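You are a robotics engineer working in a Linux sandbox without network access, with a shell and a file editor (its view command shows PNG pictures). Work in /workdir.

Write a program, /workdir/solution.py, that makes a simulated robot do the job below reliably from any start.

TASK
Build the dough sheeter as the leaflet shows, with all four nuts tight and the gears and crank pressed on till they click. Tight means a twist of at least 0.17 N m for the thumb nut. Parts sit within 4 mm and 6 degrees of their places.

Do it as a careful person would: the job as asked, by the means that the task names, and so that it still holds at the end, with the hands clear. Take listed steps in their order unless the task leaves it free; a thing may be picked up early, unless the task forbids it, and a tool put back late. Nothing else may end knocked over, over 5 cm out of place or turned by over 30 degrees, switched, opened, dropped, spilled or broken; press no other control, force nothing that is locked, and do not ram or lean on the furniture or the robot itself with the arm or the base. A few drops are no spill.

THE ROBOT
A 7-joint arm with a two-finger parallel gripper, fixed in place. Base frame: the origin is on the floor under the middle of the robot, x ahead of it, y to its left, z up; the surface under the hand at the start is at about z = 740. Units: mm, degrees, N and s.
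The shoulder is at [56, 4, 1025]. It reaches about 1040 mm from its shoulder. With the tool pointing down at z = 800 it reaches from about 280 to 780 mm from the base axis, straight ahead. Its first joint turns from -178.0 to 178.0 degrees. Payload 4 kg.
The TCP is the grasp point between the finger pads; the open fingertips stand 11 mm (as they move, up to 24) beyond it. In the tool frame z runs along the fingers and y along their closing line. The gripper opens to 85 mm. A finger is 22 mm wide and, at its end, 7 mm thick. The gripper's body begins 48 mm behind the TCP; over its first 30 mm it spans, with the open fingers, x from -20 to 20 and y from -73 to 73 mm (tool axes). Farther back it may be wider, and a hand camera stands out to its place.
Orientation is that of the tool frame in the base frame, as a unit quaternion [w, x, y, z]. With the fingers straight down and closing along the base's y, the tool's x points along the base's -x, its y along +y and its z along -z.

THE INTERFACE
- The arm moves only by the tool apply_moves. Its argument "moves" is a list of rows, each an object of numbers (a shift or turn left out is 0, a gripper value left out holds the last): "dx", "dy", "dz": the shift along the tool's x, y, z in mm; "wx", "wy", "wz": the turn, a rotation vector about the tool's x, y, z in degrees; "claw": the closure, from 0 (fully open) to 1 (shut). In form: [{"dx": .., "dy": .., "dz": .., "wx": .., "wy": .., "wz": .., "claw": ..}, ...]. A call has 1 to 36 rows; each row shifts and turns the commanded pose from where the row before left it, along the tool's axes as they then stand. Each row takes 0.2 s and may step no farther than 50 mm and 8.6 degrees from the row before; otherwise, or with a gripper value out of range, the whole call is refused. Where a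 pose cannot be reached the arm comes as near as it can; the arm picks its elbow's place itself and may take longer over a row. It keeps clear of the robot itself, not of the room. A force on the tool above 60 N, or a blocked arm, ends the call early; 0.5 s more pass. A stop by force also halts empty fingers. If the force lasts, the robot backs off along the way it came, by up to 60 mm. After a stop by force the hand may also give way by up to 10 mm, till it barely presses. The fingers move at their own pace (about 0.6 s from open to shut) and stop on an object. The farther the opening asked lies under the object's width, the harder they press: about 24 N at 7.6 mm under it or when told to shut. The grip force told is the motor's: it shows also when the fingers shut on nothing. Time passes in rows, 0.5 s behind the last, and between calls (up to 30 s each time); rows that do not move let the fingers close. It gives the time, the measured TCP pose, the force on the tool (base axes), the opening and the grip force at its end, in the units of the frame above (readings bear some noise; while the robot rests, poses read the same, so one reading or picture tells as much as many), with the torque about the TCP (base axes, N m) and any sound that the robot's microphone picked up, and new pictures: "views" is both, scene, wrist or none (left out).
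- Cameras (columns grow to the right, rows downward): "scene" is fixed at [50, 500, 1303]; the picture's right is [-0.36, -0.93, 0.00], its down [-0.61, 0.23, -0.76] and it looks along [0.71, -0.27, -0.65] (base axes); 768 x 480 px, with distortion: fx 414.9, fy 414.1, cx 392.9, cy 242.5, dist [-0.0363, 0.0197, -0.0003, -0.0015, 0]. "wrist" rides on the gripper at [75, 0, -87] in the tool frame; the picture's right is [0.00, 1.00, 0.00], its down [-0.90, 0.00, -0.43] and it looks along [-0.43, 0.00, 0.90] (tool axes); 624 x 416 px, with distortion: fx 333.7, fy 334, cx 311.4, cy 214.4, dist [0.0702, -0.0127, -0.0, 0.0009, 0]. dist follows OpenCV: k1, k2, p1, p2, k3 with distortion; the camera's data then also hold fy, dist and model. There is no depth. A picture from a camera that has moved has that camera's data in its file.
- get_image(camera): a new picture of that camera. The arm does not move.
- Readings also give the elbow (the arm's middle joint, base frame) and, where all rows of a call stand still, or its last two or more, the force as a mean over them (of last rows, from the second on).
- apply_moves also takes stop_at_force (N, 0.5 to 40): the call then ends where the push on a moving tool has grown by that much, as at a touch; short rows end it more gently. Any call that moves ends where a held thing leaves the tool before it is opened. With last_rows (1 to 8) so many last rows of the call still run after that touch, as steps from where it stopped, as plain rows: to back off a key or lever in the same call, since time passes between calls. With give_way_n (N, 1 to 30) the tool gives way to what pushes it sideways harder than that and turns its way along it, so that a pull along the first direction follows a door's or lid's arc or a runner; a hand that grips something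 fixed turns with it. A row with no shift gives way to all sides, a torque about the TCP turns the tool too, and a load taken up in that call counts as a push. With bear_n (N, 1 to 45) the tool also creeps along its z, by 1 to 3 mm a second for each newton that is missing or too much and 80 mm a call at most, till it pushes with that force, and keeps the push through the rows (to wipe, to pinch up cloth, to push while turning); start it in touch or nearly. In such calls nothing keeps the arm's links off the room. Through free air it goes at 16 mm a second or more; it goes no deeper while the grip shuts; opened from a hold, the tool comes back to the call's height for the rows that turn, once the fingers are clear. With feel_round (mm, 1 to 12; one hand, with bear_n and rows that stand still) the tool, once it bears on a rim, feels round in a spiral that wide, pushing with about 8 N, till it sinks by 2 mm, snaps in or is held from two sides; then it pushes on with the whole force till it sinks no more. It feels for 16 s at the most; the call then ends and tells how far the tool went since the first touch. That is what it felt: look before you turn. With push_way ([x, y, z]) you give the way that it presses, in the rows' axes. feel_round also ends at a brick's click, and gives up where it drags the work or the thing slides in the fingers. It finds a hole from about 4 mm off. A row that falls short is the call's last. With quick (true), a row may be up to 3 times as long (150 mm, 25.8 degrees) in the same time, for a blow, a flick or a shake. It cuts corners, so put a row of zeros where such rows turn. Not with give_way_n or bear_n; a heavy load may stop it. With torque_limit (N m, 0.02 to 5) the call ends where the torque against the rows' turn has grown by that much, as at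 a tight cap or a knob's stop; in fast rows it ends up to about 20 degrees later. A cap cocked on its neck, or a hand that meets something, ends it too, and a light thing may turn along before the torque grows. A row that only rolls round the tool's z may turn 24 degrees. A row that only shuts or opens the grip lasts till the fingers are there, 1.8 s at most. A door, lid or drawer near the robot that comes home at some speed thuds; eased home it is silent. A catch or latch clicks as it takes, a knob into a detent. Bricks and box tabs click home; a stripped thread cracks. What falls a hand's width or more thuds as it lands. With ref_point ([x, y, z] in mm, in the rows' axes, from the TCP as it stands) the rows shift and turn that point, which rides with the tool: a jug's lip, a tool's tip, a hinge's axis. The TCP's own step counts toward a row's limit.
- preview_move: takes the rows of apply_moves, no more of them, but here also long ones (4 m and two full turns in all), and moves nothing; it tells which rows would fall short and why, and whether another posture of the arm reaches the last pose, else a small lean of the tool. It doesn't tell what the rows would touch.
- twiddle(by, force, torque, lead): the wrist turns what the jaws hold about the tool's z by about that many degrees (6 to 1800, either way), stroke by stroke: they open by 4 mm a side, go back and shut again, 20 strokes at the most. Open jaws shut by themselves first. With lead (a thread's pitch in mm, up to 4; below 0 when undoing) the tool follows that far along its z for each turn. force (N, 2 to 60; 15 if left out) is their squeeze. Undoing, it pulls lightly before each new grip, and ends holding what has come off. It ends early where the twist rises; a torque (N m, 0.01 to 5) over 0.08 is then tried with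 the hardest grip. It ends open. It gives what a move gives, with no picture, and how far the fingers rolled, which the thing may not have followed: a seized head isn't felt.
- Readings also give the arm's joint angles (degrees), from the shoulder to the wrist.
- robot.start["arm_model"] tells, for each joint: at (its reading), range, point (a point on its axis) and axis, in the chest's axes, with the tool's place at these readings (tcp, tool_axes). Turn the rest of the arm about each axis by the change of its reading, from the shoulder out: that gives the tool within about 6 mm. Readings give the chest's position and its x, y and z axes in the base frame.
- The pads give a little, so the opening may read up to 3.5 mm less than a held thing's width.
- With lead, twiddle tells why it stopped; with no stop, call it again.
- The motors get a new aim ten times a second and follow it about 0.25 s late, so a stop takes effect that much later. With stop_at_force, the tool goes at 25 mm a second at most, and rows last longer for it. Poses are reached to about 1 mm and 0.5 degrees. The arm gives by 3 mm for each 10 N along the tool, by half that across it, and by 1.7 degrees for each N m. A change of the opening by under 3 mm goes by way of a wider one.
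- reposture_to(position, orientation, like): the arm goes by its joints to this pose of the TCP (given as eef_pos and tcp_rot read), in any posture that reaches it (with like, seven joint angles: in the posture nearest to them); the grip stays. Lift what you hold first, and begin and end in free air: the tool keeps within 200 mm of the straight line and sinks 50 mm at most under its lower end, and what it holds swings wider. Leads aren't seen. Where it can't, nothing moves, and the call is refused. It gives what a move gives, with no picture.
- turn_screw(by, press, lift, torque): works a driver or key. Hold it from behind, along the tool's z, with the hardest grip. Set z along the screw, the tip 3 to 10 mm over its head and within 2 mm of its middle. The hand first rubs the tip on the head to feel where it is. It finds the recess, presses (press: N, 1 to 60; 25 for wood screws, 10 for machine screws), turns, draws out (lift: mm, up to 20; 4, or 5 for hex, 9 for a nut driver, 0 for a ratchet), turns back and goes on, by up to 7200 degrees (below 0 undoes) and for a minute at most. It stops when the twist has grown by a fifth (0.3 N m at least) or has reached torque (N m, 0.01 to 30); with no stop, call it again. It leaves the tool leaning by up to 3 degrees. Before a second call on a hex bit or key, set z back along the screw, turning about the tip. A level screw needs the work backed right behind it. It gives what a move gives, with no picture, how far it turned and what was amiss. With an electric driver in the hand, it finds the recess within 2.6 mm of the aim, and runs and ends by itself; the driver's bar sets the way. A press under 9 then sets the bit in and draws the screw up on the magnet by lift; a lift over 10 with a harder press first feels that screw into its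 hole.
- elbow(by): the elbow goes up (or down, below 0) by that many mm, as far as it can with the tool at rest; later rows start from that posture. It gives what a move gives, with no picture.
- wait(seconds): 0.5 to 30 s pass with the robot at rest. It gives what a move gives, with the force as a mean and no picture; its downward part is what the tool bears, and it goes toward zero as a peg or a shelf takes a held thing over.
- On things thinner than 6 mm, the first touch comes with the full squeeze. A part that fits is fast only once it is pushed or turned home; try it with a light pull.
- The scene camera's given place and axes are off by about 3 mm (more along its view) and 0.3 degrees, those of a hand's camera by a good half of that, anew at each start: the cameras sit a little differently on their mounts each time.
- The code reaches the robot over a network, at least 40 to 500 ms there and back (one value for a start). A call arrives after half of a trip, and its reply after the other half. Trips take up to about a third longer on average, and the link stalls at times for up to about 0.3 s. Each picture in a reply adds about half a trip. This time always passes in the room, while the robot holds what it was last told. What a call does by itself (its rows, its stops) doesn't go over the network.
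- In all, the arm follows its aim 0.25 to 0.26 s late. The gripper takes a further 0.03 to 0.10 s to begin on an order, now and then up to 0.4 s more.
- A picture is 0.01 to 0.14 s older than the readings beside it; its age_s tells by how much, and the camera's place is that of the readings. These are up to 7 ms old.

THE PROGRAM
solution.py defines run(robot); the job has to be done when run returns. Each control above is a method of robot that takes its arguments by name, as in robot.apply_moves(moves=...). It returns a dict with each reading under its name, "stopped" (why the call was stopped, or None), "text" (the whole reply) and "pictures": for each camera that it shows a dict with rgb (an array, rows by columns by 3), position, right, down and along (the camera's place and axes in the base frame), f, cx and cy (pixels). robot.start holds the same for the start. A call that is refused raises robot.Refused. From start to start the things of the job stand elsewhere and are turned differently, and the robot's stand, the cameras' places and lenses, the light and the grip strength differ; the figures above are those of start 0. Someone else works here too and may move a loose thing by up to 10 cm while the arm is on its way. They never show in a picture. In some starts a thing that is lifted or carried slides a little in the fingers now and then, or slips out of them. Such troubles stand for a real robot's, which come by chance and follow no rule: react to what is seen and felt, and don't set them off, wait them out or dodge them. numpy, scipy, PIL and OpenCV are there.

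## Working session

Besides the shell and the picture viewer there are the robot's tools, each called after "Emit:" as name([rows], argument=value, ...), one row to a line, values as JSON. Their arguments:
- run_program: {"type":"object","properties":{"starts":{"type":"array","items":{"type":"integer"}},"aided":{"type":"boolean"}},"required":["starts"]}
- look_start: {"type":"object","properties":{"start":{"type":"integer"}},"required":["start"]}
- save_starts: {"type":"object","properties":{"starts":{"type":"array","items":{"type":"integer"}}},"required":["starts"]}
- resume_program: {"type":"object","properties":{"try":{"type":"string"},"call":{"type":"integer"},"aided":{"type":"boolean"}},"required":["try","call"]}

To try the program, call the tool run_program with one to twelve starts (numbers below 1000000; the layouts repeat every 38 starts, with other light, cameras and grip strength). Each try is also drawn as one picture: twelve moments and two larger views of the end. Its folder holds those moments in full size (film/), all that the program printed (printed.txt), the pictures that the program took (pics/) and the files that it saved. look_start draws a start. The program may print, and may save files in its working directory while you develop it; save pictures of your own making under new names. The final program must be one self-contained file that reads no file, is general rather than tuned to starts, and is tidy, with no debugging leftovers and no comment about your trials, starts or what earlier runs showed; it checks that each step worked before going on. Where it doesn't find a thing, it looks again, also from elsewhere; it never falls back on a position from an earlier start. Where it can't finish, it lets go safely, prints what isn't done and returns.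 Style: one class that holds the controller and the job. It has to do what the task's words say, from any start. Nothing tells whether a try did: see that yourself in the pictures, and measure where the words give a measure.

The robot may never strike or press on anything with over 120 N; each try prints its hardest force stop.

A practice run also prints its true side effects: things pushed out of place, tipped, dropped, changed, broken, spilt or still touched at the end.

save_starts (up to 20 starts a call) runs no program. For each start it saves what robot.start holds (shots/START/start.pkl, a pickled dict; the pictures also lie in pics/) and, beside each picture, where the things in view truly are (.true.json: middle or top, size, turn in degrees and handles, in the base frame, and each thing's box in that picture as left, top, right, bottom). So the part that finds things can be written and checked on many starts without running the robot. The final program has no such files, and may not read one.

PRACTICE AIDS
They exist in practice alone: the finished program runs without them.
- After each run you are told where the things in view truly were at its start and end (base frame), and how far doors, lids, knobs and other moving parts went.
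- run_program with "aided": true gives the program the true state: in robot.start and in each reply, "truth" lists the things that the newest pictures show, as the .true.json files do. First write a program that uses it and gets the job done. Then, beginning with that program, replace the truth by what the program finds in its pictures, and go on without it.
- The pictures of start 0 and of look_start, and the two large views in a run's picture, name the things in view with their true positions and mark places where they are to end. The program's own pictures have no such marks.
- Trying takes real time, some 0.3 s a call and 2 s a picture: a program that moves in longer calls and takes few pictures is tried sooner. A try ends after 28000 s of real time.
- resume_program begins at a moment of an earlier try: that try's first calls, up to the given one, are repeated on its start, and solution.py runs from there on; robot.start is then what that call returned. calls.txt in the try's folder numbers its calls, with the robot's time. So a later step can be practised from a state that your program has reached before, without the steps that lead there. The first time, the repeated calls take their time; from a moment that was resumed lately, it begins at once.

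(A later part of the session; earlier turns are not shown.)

View /workdir/tmp/a.png

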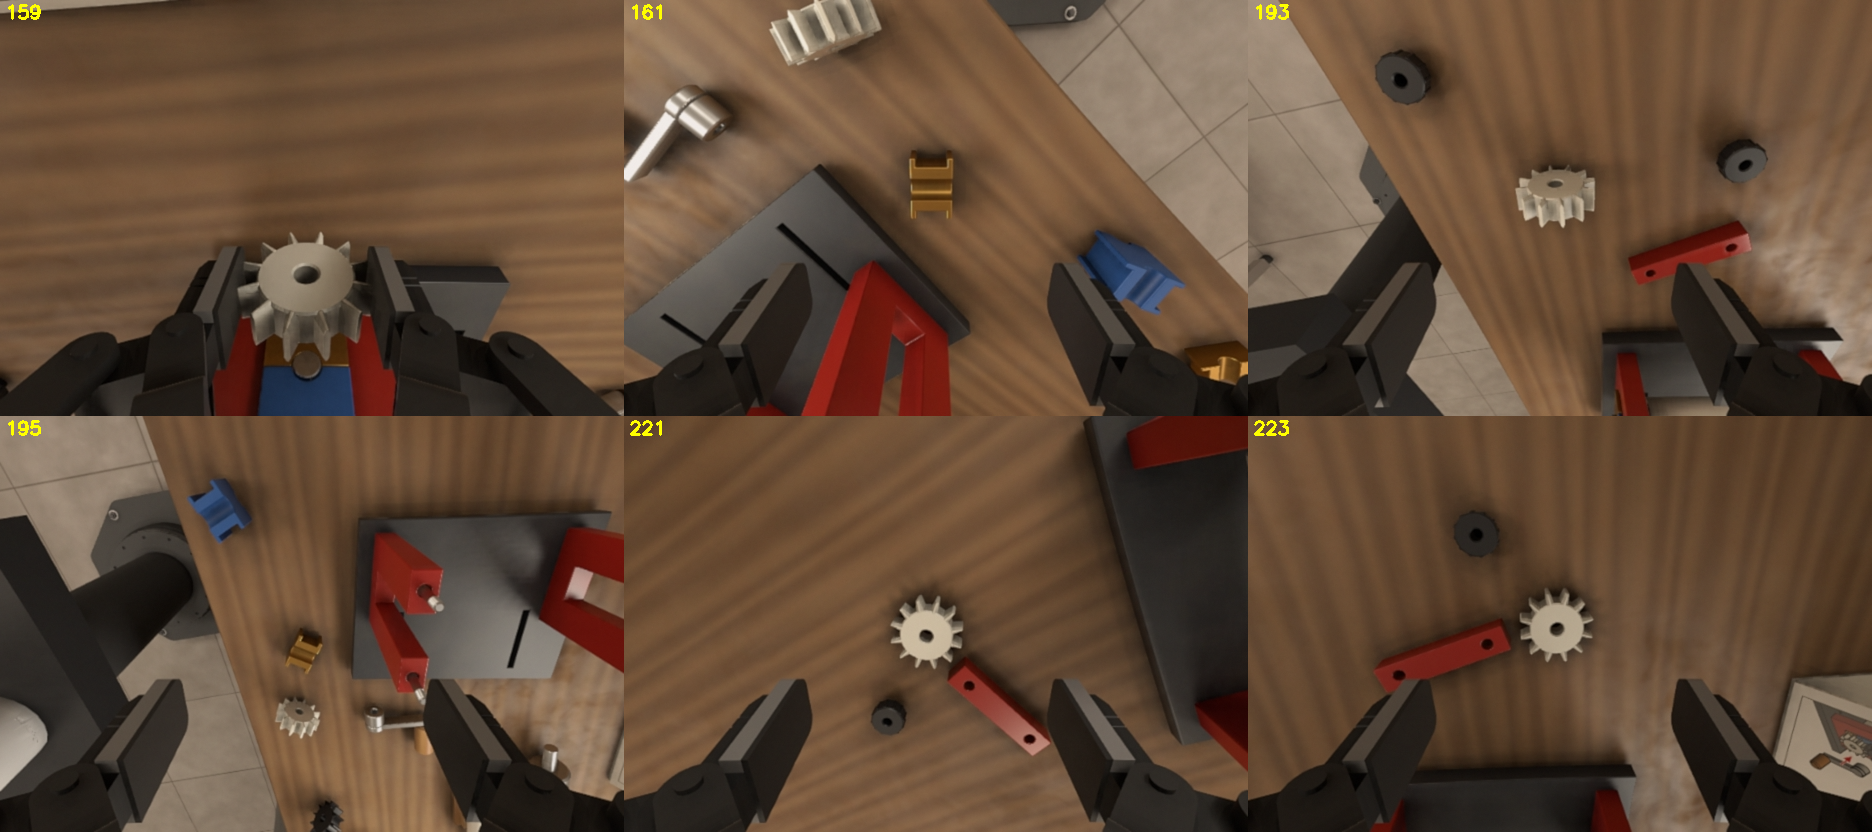

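```bash
cd /workdir && wc -l src/*.py && cat src/0_head.py src/d_arm.py
```

```text
    22 src/0_head.py
   192 src/a_geom.py
   153 src/b_parts.py
   380 src/c_see.py
   290 src/d_arm.py
   208 src/e_look.py
   584 src/f_job.py
    66 src/z_dev.py
  1895 total
"""Builds the dough sheeter of the leaflet, guided by the hand's camera and the force on the tool.

Lengths are in mm and angles in degrees; poses are 4 x 4 matrices. The sheeter's frame lies on the table under the
middle of the rollers, with x towards the gears and y away from the feed bridge.
"""
from contextlib import suppress
from functools import lru_cache
from itertools import product
from types import SimpleNamespace as Item

import cv2
import numpy as np
from numpy.linalg import inv
from scipy.ndimage import maximum_filter1d
from scipy.spatial.transform import Rotation

TABLE, PLATE = 740.0, 16.0
TIGHT = 0.17  # N m
X, Y, Z = np.eye(3)
BOTH = (1, -1)




DOWN = pose(turn=180 * X)
UPPER_ARM, FOREARM, HAND = 420.7, 314.3, 309.5
STIFFNESS = np.array([1.7, 1.7, 3.3])


def piece(thing):
    return KINDS[thing.name].shape, thing.pose


class Sheeter:
    """Controller of the arm, and the job that it does."""

    def __init__(self, robot):
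        self.robot, self.reply = robot, robot.start
        self.aim = self.tool()
        axes = np.array(robot.start['arm_model']['point'])
        self.shoulder = np.array(robot.start['chest position']) + (*axes[0, :2], axes[1, 2])
        picture = robot.start['pictures']['wrist']
        self.wood = wood_colour(picture['rgb'])
        self.camera = inv(self.aim) @ make_view(picture, self.aim, 85, self.wood).given
        self.correction, self.clicks = np.eye(4), 0
        self.table = self.base = self.held = self.grasp = self.last_seen = self.target = None
        self.base_found, self.base_certain, self.lag = True, False, np.zeros(3)
        self.things, self.ruled_out, self.failed, self.steps = [], [], [], leaflet_steps()

    # Readings

    def tool(self):
        T = pose(self.reply['eef_pos'])
        T[:3, :3] = Rotation.from_quat(np.roll(self.reply['tcp_rot'], -1)).as_matrix()
        return T

    def width(self):
        return self.reply['gripper_width']

    def view(self):
        """A new picture of the hand's camera."""
        picture = self.robot.get_image(camera='wrist')['pictures']['wrist']
        view = make_view(picture, self.tool(), self.width(), self.wood)
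        view.pose = view.given @ self.correction
        return view

    # The arm's reach

    def polar(self, T):
        """A pose as the wrist's azimuth, radius and height, the tool's lean, and its twist from camera outermost."""
        x, y, z = T[:3, 3] - HAND * T[:3, 2] - self.shoulder
        azimuth = np.degrees(np.arctan2(y, x))
        local = at(yaw=-azimuth) @ T @ DOWN
        axis = cross(Z, local[:3, 2])
        lean = axis * np.degrees(np.arccos(min(local[2, 2], 1))) / max(np.linalg.norm(axis), 1e-9)
        return np.array([azimuth, np.hypot(x, y), z, *lean[:2], yaw_of(pose(turn=-lean) @ local)])

    def unpolar(self, values):
        azimuth, radius, z, lean_x, lean_y, twist = values
        return at(*self.shoulder, azimuth) @ pose((radius, 0, z), (lean_x, lean_y, 0)) @ at(yaw=twist) @ DOWN @ at(z=HAND)

    def posture(self, T):
        """Joint angles for a pose with the elbow on top."""
        azimuth, radius, z = self.polar(T)[:3]
        span = np.hypot(radius, z)
        bend = np.arccos(np.clip((span ** 2 - UPPER_ARM ** 2 - FOREARM ** 2) / (2 * UPPER_ARM * FOREARM), -1, 1))
        rise = np.arctan2(radius, z) - np.arctan2(FOREARM * np.sin(bend), UPPER_ARM + FOREARM * np.cos(bend))
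        R = inv(at(yaw=azimuth) @ pose(turn=np.degrees(rise + bend) * Y)) @ T @ at(yaw=180)
        return np.degrees([np.radians(azimuth), rise, 0, bend, -np.arctan2(R[1, 2], R[0, 2]), np.arccos(R[2, 2].clip(-1, 1)),
                           -np.arctan2(R[2, 1], -R[2, 0])])

    def strain(self, T):
        """How hard a pose is for the arm; infinite where it is out of reach."""
        q = self.posture(T)
        near = np.linalg.norm(T[:2, 3] - self.shoulder[:2]) < 195
        if near or not 19 < q[3] < 141 or not 7 < q[5] < 113 or abs(q[4]) > 110:
            return np.inf
        return max(0, 35 - q[3]) / 10 + max(0, q[3] - 132) / 4 + max(0, 22 - q[5]) / 4 + abs(q[6]) / 200 + max(0, abs(q[6]) - 150) / 4

    def reachable(self, T):
        """The pose, drawn in, pushed out or stood upright as far as the arm needs."""
        values = self.polar(T)
        values[1] = np.clip(values[1], max(200, np.sqrt(max(275 ** 2 - values[2] ** 2, 0))), np.sqrt(max(720 ** 2 - values[2] ** 2, 1)))
        while values[1] > 250 and self.posture(self.unpolar(values))[5] > 113:
            values -= (0, 10, 0, 0, 2 * (values[4] > 0), 0)
        return self.unpolar(values)

    # Room to move

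    def pieces(self, *without):
        """The things on the table as (shape, pose) pairs."""
        return [piece(t) for t in self.things if all(t is not other for other in (self.held, *without))]

    def loose(self):
        return [t for t in self.things if KINDS[t.name].grips and not t.seated and t is not self.held]

    def built(self):
        return [t for t in self.things if t.seated]

    def load(self):
        return [(KINDS[self.held.name].shape, self.grasp.grip)] if self.held else []

    def clear(self, poses, width, margin, things, load=(), floor=1.5):
        """Whether the hand, with a load given in the tool's frame, stays off the table and the things at all these poses."""
        hand = [(fingers(round(width)), np.eye(4)), (WRIST, np.eye(4)), *load]
        for T in poses:
            movers = [(shape, T @ U) for shape, U in hand]
            if min((shape.skin @ U[2, :3]).min() + U[2, 3] for shape, U in movers) < TABLE + floor or clearance(movers, things, margin) < margin:
                return False
        return True

    def open_above(self, T, width, things, load=()):
        """Whether the hand can come down to a pose from high above."""
        return self.clear([self.reachable(at(z=rise) @ T) for rise in (0, 25, 55, 95, 150)], width, 4, things, load)

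    # Moving

    def send(self, poses, width=None, **options):
        """Moves through poses a row apart; tells why it was stopped, if it was."""
        rows = []
        for T in poses:
            shift = inv(self.aim) @ T
            rows.append(dict(zip(('dx', 'dy', 'dz', 'wx', 'wy', 'wz'), map(float, (*shift[:3, 3], *turn_of(shift))))))
            self.aim = T
        if width is not None:
            rows[0]['claw'] = float(np.interp(width, (0, 17.2, 25.5, 34.2, 42, 60, 85), (1, 0.8, 0.7, 0.6, 0.5, 0.3, 0)))
        for start in range(0, len(rows), 36):
            self.reply = self.robot.apply_moves(moves=rows[start:start + 36], **options)
            self.clicks += 'snap' in self.reply['text'] or 'click' in self.reply['text']
            if self.reply['stopped']:
                break
        distance, angle = apart(self.aim, self.tool())
        LOG.move(self, len(rows), width, options) #DEV
        if self.reply['stopped'] or 'bear_n' in options or distance > 2.5 or angle > 0.8:
            self.aim = self.tool()
        if self.held and self.width() < self.grasp.width - min(6, 0.6 * self.grasp.width):
            self.lose()
        return self.reply['stopped']

    @staticmethod
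    def spaced(path, pace):
        """Poses a row apart along a path, which maps 0..1 to poses, with a soft start and end."""
        shares = np.linspace(0, 1, 41)
        poses = [path(s) for s in shares]
        length = np.r_[0, np.cumsum([max(d / pace, a / min(8, pace), 1e-6) for d, a in map(apart, poses, poses[1:])])]
        for count in range(1, 999):
            edge = np.minimum(np.arange(count), np.arange(count)[::-1])
            speed = np.minimum(1, (5 + 13 * edge) / pace)
            if speed.sum() >= length[-1]:
                return [path(s) for s in np.interp(np.cumsum(speed) / speed.sum() * length[-1], length, shares)]

    def glide(self, goal, pace=40, **options):
        start = self.aim
        return self.send(self.spaced(lambda s: between(start, goal, s), pace), **options)

    def settle(self, goal, within=0.6):
        """Takes out what the arm's play and give leave of the way to a pose."""
        for _ in range(3):
            distance, angle = apart(goal, self.tool())
            if distance < within and angle < 0.6:
                return
            self.aim = between(self.aim, self.tool(), 0.7)
            self.glide(goal, 10)

    def push(self, way, distance, pace, force):
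        """Moves along a way till it has gone so far or meets the force; tells whether it met it."""
        return bool(self.glide(pose(way * distance) @ self.aim, pace, stop_at_force=force))

    def relax(self):
        """Gives way till nothing pushes on the tool."""
        force = np.array(self.reply['force']) @ self.aim[:3, :3]
        if np.linalg.norm(force) > 3:
            self.send([self.aim @ pose(force / STIFFNESS)])
            self.aim = self.tool()

    def set_width(self, width):
        self.send([self.aim], width)

    def hover(self, T, distances=(95, 140, 190)):
        """The nearest of some poses straight behind T at which the hand has room to open."""
        poses = [self.reachable(T @ at(z=-distance)) for distance in distances]
        return next((P for P in poses if self.clear([P], 85, 4, self.pieces())), poses[0])

    def can_approach(self, T, width, things):
        """Whether the hand can come down open to where it hovers, and go on from there, shut to a width, till it is near T.

        An approach that has gone wrong twice is not made again.
        """
        failures = sum(distance < 12 and angle < 25 for distance, angle in (apart(T, other) for other in self.failed))
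        if failures > 1 or self.strain(T @ at(z=-45)) == np.inf:
            return False
        hover = self.hover(T)
        return self.open_above(hover, 85, things) and self.clear([between(T, hover, share) for share in (0.5, 0.75)], width, 2, things)

    def back_off(self):
        """Draws the hand straight back from a thing and opens it."""
        start, middle, end = self.aim, self.aim @ at(z=-35), self.hover(self.aim)
        self.send(self.spaced(lambda s: between(start, middle, s), 15) + self.spaced(lambda s: between(middle, end, s), 30))
        self.set_width(85)

    def arc(self, goal, dip):
        """The way round the arm's axis to a goal, as a map from a share of the way and a height to a pose."""
        a, b = self.polar(self.aim), self.polar(goal)
        a[5] += 360 * round((self.reply['joint angles'][6] - a[5]) / 360)
        b[5] += 360 * round((self.posture(self.reachable(at(z=40) @ goal))[6] - b[5]) / 360)
        if abs(b[5]) > 172 and a[5] * b[5] < 0:
            b[5] -= 360 * np.sign(b[5])

        def along(share, height):
            T = self.unpolar(a + share * (b - a) - (0, dip * np.sin(np.pi * share), 0, 0, 0, 0))
            return self.reachable(at(z=height - T[2, 3]) @ T)
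        return along

    def skyline(self, along, ends, width):
        """Shares of a way, and heights there that keep the hand off the things; a part is carried no higher than it has to be."""
        things, load = self.pieces(), self.load()
        distance, angle = apart(along(0, ends[0]), along(1, ends[0]))
        shares, heights = np.linspace(0, 1, int(distance / 22 + angle / 12) + 3), []
        floor = 130 if distance > 80 and not load else 18
        for share in shares:
            levels = (min(ends) if load else max(ends)) + np.arange(0, 400, 12)
            heights.append(next((z for z in levels if self.clear([along(share, z)], width, 17, things, load, floor)), levels[-1]))
        heights = maximum_filter1d(heights, 3)
        heights[[0, -1]] = np.maximum(heights[[0, -1]], ends)
        return shares, (heights - 2.2 * distance * abs(shares - shares[:, None])).max(1)

    def hazard(self, along, shares, heights):
        """How much could go wrong on a way if the part fell: from high up, near the table's edge or into the sheeter."""
        points = np.array([(along(share, z) @ self.grasp.grip)[:3, 3] for share, z in zip(shares, heights)])
        drop, edge = points[:, 2] - TABLE, room_in(self.table)[cell(points)]
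        over = footprints([piece(self.base)])[cell(points)]
        return np.linalg.norm(np.gradient(points, axis=0), axis=1) @ (30 + drop + 4 * np.maximum(drop + 25 - edge, 0) + 300.0 * over)

    def routes(self, goal, width):
        """Paths, in three legs, that lead up, round the arm's axis and down to the goal; the safest for a held part first."""
        here, pace = self.aim, 26 if self.held else 42
        arcs = (self.arc(goal, dip) for dip in (0, 120, 60, -70, -140))
        ways = ((along, *self.skyline(along, (here[2, 3], goal[2, 3]), width)) for along in arcs)
        for along, shares, heights in sorted(ways, key=lambda way: self.hazard(*way)) if self.held else ways:
            for rise in (0, 30, 70, 130):
                def across(share):
                    return along(share, np.interp(share, shares, heights) + rise)
                legs = (lambda s: between(here, across(0), s), across, lambda s: between(across(1), goal, s))
                yield [self.spaced(leg, pace) if leg is across or apart(leg(0), leg(1))[0] > 0.01 else [] for leg in legs]

    def route(self, goal, width):
        """The lowest path to the goal that keeps off the things, as a first leg that has to be felt out and the rest."""
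        things, load, tight = self.pieces(), self.load(), None
        for up, across, down in self.routes(goal, width):
            if self.clear(across, width, 11, things, load, 12) and self.clear(down, width, 1, things, load):
                if self.clear(up[1:], self.width(), 1, things, load):
                    return [], up + across + down
                tight = tight or (up, across + down)
        if not tight:
            raise RuntimeError('there is no free way')
        return tight

    def travel(self, goal):
        """Goes to a pose in free air, with the hand open if it is empty, and comes to rest there."""
        width = None if self.held else 85
        for attempt in range(3):
            if abs(self.reply['joint angles'][2]) > 50:
                self.reply = self.robot.elbow(by=300)
                LOG('elbow', self.reply['joint angles'], self.reply['elbow']) #DEV
            tight, free = self.route(goal, width or self.width())
            if tight and self.send(tight, stop_at_force=15):
                raise RuntimeError('the hand is caught')
            self.send(free + [goal], width)
            distance, angle = apart(goal, self.tool())
            if distance < 8 and angle < 2:
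                return
            if attempt or distance > 20:
                self.unwind()
        raise RuntimeError('the arm does not get there')

    def approach(self, T):
        """Goes to where the hand hovers before a pose."""
        self.target = T
        self.travel(self.hover(T))

    def unwind(self):
        """Brings the elbow back on top, high over the table."""
        self.glide(self.reachable(at(z=max(0, 1080 - self.aim[2, 3])) @ self.aim))
        values = self.polar(self.aim)
        values[1:] = 450, 380, 0, 0, np.clip(values[5], -90, 90)
        self.reposture(self.unpolar(values))

    def reposture(self, goal):
        turn = np.roll(Rotation.from_matrix(goal[:3, :3]).as_quat(), 1)
        self.reply = self.robot.reposture_to(position=goal[:3, 3].tolist(), orientation=turn.tolist(), like=self.posture(goal).tolist())
        self.aim = self.tool()
        LOG('reposture', self.reply['joint angles']) #DEV
```

```bash
cd /workdir && cat src/e_look.py
```

```text
    # Finding things

    def viewpoint(self, point, distance, twist, lean=0):
        """Pose of the tool from which the camera sees a point in the middle of its picture."""
        offset = point[:2] - self.shoulder[:2]
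        T = at(yaw=np.degrees(np.arctan2(offset[1], offset[0]))) @ pose(turn=-lean * Y) @ at(yaw=twist) @ DOWN
        return self.reachable(pose(point - put(T @ self.camera, distance * Z)) @ T)

    def can_look(self, T):
        return self.strain(T) < np.inf and self.clear([T], 85, 15, self.pieces(), floor=60) and self.open_above(T, 85, self.pieces())

    def best_view(self, thing, view):
        """A new picture from the side that shows the most of a thing; `view` is any picture of the hand's camera."""
        def in_sight(T):
            sight = Item(**{**vars(view), 'pose': T @ self.camera, 'hand': [(fingers(85), T)]})
            return len(edges_of(sight, [piece(thing)], self.pieces(thing))[0])
        poses = [self.viewpoint(thing.pose[:3, 3], distance, twist) for distance in (230, 290) for twist in range(-150, 151, 30)]
        poses = [T for T in poses if self.can_look(T)]
        if poses:
            self.travel(max(poses, key=lambda T: in_sight(T) * (1 - apart(T, self.aim)[1] / 900)))
        return self.view()

    def views_of(self, point, distance, twists):
        """Pictures of a point from those of several sides that the hand can get to."""
        views, radius = [], np.linalg.norm(point[:2] - self.shoulder[:2])
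        for twist in sorted(twists, reverse=self.polar(self.aim)[5] > 0):
            for extra in (0, 60, 120):
                T = self.viewpoint(point, distance + extra, twist, np.clip((radius - 540) / 9, 0, 40))
                if self.can_look(T):
                    self.travel(T)
                    views.append(self.view())
                    break
        return views

    def views_of_base(self):
        return self.views_of(put(self.base.pose, (0, -15, 70)), 330, (-120, 0, 120))

    def sweep(self, radius, height, lean, azimuths):
        """Pictures from an arc round the arm, high over everything."""
        views = []
        for azimuth in azimuths:
            eye = at(*self.shoulder[:2], height, azimuth) @ pose((radius, 0, 0), -lean * Y) @ DOWN
            T = self.reachable(eye @ inv(self.camera))
            if self.table is None and not views:
                self.reposture(T)
            self.travel(T)
            views.append(self.view())
        return views

    def missing(self):
        """Names of the parts that are neither on the table, as far as known, nor in the hand or the sheeter."""
        names = [s.name for s in self.steps]
        for thing in self.things:
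            if thing.name in names:
                names.remove(thing.name)
        return names

    def add(self, views, names, ground, **options):
        """Takes note of those of the named things that the pictures show on a part of the table."""
        known = self.pieces(*(t for t in self.things if t.name == 'rack'))
        found = discover(views, ground, names, known, **options)
        self.things += [Item(name=name, pose=T, seated=False) for name, T, _ in found]
        if found: LOG('found', *(f'{n}:{T[:3, 3].round()}:{T[2, :3].round(2)}:{m:.2f}' for n, T, m in found)) #DEV
        return bool(found)

    def add_missing(self, views, ground, **options):
        """Looks for the missing parts in the pictures; the large ones first, as they hide the small ones."""
        for low, high in ((70, 999), (0, 50), (50, 70)):
            names = [n for n in self.missing() if (low <= KINDS[n].shape.radius < high) and n != 'crank' or n == 'crank' and low == 50]
            self.add(views, names, ground, **options)

    def survey(self):
        """Finds the table, the leaflet, the base and all parts, and the camera's true place on the hand."""
        views = self.sweep(550, 1170, 0, range(-64, 100, 14))
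        self.table = table_top(views)
        leaflet = leaflet_pose(views, self.table)
        if leaflet is not None:
            leaflet = fit(views, [(KINDS['leaflet'].shape, leaflet)], [], leaflet, LYING, (8, 6, 4, 3))[0] @ leaflet
            self.things.append(Item(name='leaflet', pose=leaflet, seated=False))
            x, y, _ = np.moveaxis(put(inv(leaflet), FLOOR), -1, 0)
            self.table[(abs(x) < 220) & (y > -4)] = 0
        if not self.add(views, ['base'], self.table):
            views += self.sweep(480, 1130, 15, range(85, -60, -14))
            if not self.add(views, ['base'], self.table):
                raise RuntimeError('the base is not in sight')
        self.base = self.things[-1]
        self.base.seated, self.last_seen = True, self.base.pose[:3, 3]
        views += self.views_of_base()
        self.correction = calibrate(views, [piece(self.base)])
        self.find_base(views)
        self.add(views, [n for n in self.missing() if 'roller' in n], self.table)
        rollers = [t.pose[:3, 3] for t in self.things if 'roller' in t.name]
        if rollers:
            views += self.views_of(np.mean(rollers, axis=0), 300, (0,))
            self.things = [t for t in self.things if 'roller' not in t.name]
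        self.add_missing(views, self.table)
        if self.missing():
            views += self.sweep(560, 1100, 22, range(85, -60, -18))
            self.add_missing(views, self.table)
        rollers = [t.pose for t in self.things if 'roller' in t.name]
        if len(rollers) == 2:
            self.things.append(Item(name='rack', pose=at(*(rollers[0] + rollers[1])[:2, 3] / 2, TABLE, yaw_of(rollers[0])), seated=False))
        self.correction = calibrate(views, [piece(t) for t in (self.base, *self.loose())])
        self.find_base(views)
        LOG('correction', self.correction[:3, 3], turn_of(self.correction), 'missing', self.missing()) #DEV
        if self.missing():
            self.search()

    def surroundings(self, *without):
        """All that can hide the given things, the part in the hand included."""
        return self.pieces(*without) + [(shape, self.tool() @ T) for shape, T in self.load()]

    def move_base(self, motion):
        for thing in self.built():
            thing.pose = motion @ thing.pose

    def find_base(self, views):
        """Follows the base, and what is built on it, to where the pictures show it; gives how well they do, or 0."""
        best = 0.25, None
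        for sigma, reaches, needed in (((2, 2, 0.01, 0.01, 0.01, 0.7), (5, 3, 2, 2, 2), 1), (LYING, (14, 10, 7, 5, 3, 2, 2), 600)):
            motion, found, seen = fit(views, [piece(t) for t in self.built()], self.surroundings(*self.built()), self.base.pose, sigma, reaches)
            LOG('base', (motion @ self.base.pose - self.base.pose)[:2, 3], f'{yaw_of(motion):.2f} found {found:.2f} of {seen:.0f}') #DEV
            found *= min(1, seen / needed) ** 0.5
            if found > best[0] + 0.07:
                best = found, motion
            if found > 0.45:
                break
        if best[1] is None:
            return 0
        self.move_base(best[1])
        return best[0]

    def regain_base(self):
        """Finds the base from several sides, also if it has been moved far or has lagged behind the hand that dragged it."""
        views, believed, options = self.views_of_base(), self.base.pose, []

        def places():
            for share in np.linspace(0, 1, int(np.linalg.norm(self.lag) / 14) + 1):
                yield pose(-share * self.lag) @ believed
            for _, T, _ in discover(views, self.table, ['base'], self.pieces(*self.built()), least=0.15):
                yield T

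        for place in places():
            self.move_base(place @ inv(self.base.pose))
            options.append((self.find_base(views), self.base.pose))
            if options[-1][0] > 0.45:
                break
        merit, place = max(options, key=lambda option: option[0])
        self.base_found = merit > 0.35 and apart(place, believed)[1] < 45
        self.move_base((place if self.base_found else believed) @ inv(self.base.pose))
        if not self.base_found:
            raise RuntimeError('the base is not in sight')
        self.base_certain, self.lag = True, np.zeros(3)

    def find_again(self, part, views):
        """Whether the pictures show a loose part about where it is believed to be; its pose is refined if so."""
        kind, others, spot = KINDS[part.name], self.surroundings(part), pose(part.pose[:3, 3] * (1, 1, 0))
        options = [judge(views, kind, part.pose, others), *guesses(views, kind, inv(spot) @ part.pose, spot, [(0, -4, 4)], others)]
        merit, T = max(options, key=lambda option: option[0] - 0.03 * (option is not options[0]))
        LOG('again', part.name, (T - part.pose)[:2, 3], f'{yaw_of(T @ inv(part.pose)):.2f} merit', np.array([o[0] for o in options])) #DEV
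        if merit > 0.36:
            part.pose = T
        return merit > 0.36

    def forget(self, part):
        self.things = [t for t in self.things if t is not part]
        self.last_seen = part.pose[:3, 3]

    def lose(self):
        """Takes note that the part has left the hand."""
        self.held.pose = self.tool() @ self.grasp.grip
        self.forget(self.held)
        name, self.held = self.held.name, None
        raise RuntimeError(f'the {name} slipped out')

    def search(self):
        """Looks for the missing parts round the place where one was last seen, on the base, and all over the table."""
        point = np.r_[self.last_seen[:2], TABLE]
        LOG.dump(self, 'search') #DEV
        views = self.views_of(point, 360, (-70, 70))
        self.pick_out(views, self.table * (np.linalg.norm(FLOOR - point, axis=2) < 220))
        for sweep in ((550, 1170, 0, range(-64, 100, 14)), (560, 1100, 22, range(85, -60, -18))):
            if self.missing():
                views += self.sweep(*sweep)
                self.pick_out(views, self.table.copy())
            if self.missing():
                around = self.views_of_base()
                self.find_base(around)
                self.pick_out(around + views, self.table * (np.linalg.norm(FLOOR - self.base.pose[:3, 3], axis=2) < 220))
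                views += around

    def pick_out(self, views, ground):
        """Finds missing parts, however they lie, on a piece of ground, and makes sure of each from close by."""
        for point in self.ruled_out:
            ground[np.linalg.norm(FLOOR[..., :2] - point[:2], axis=2) < 25] = 0
        for _ in range(2):
            count = len(self.things)
            LOG.truth(self, self.missing()) #DEV
            self.add_missing(views, ground, tumbled=True)
            for thing in self.things[count:]:
                close = self.views_of(thing.pose[:3, 3], 230, (-60, 60))
                distance = np.linalg.norm(FLOOR[..., :2] - thing.pose[:2, 3], axis=2)
                if close:
                    self.things = [t for t in self.things if t is not thing]
                    around = ground * (distance < KINDS[thing.name].shape.radius + 30)
                    self.add(close, [thing.name], around, tumbled=True, least=0.34)
                ground[distance < 20] = 0
```

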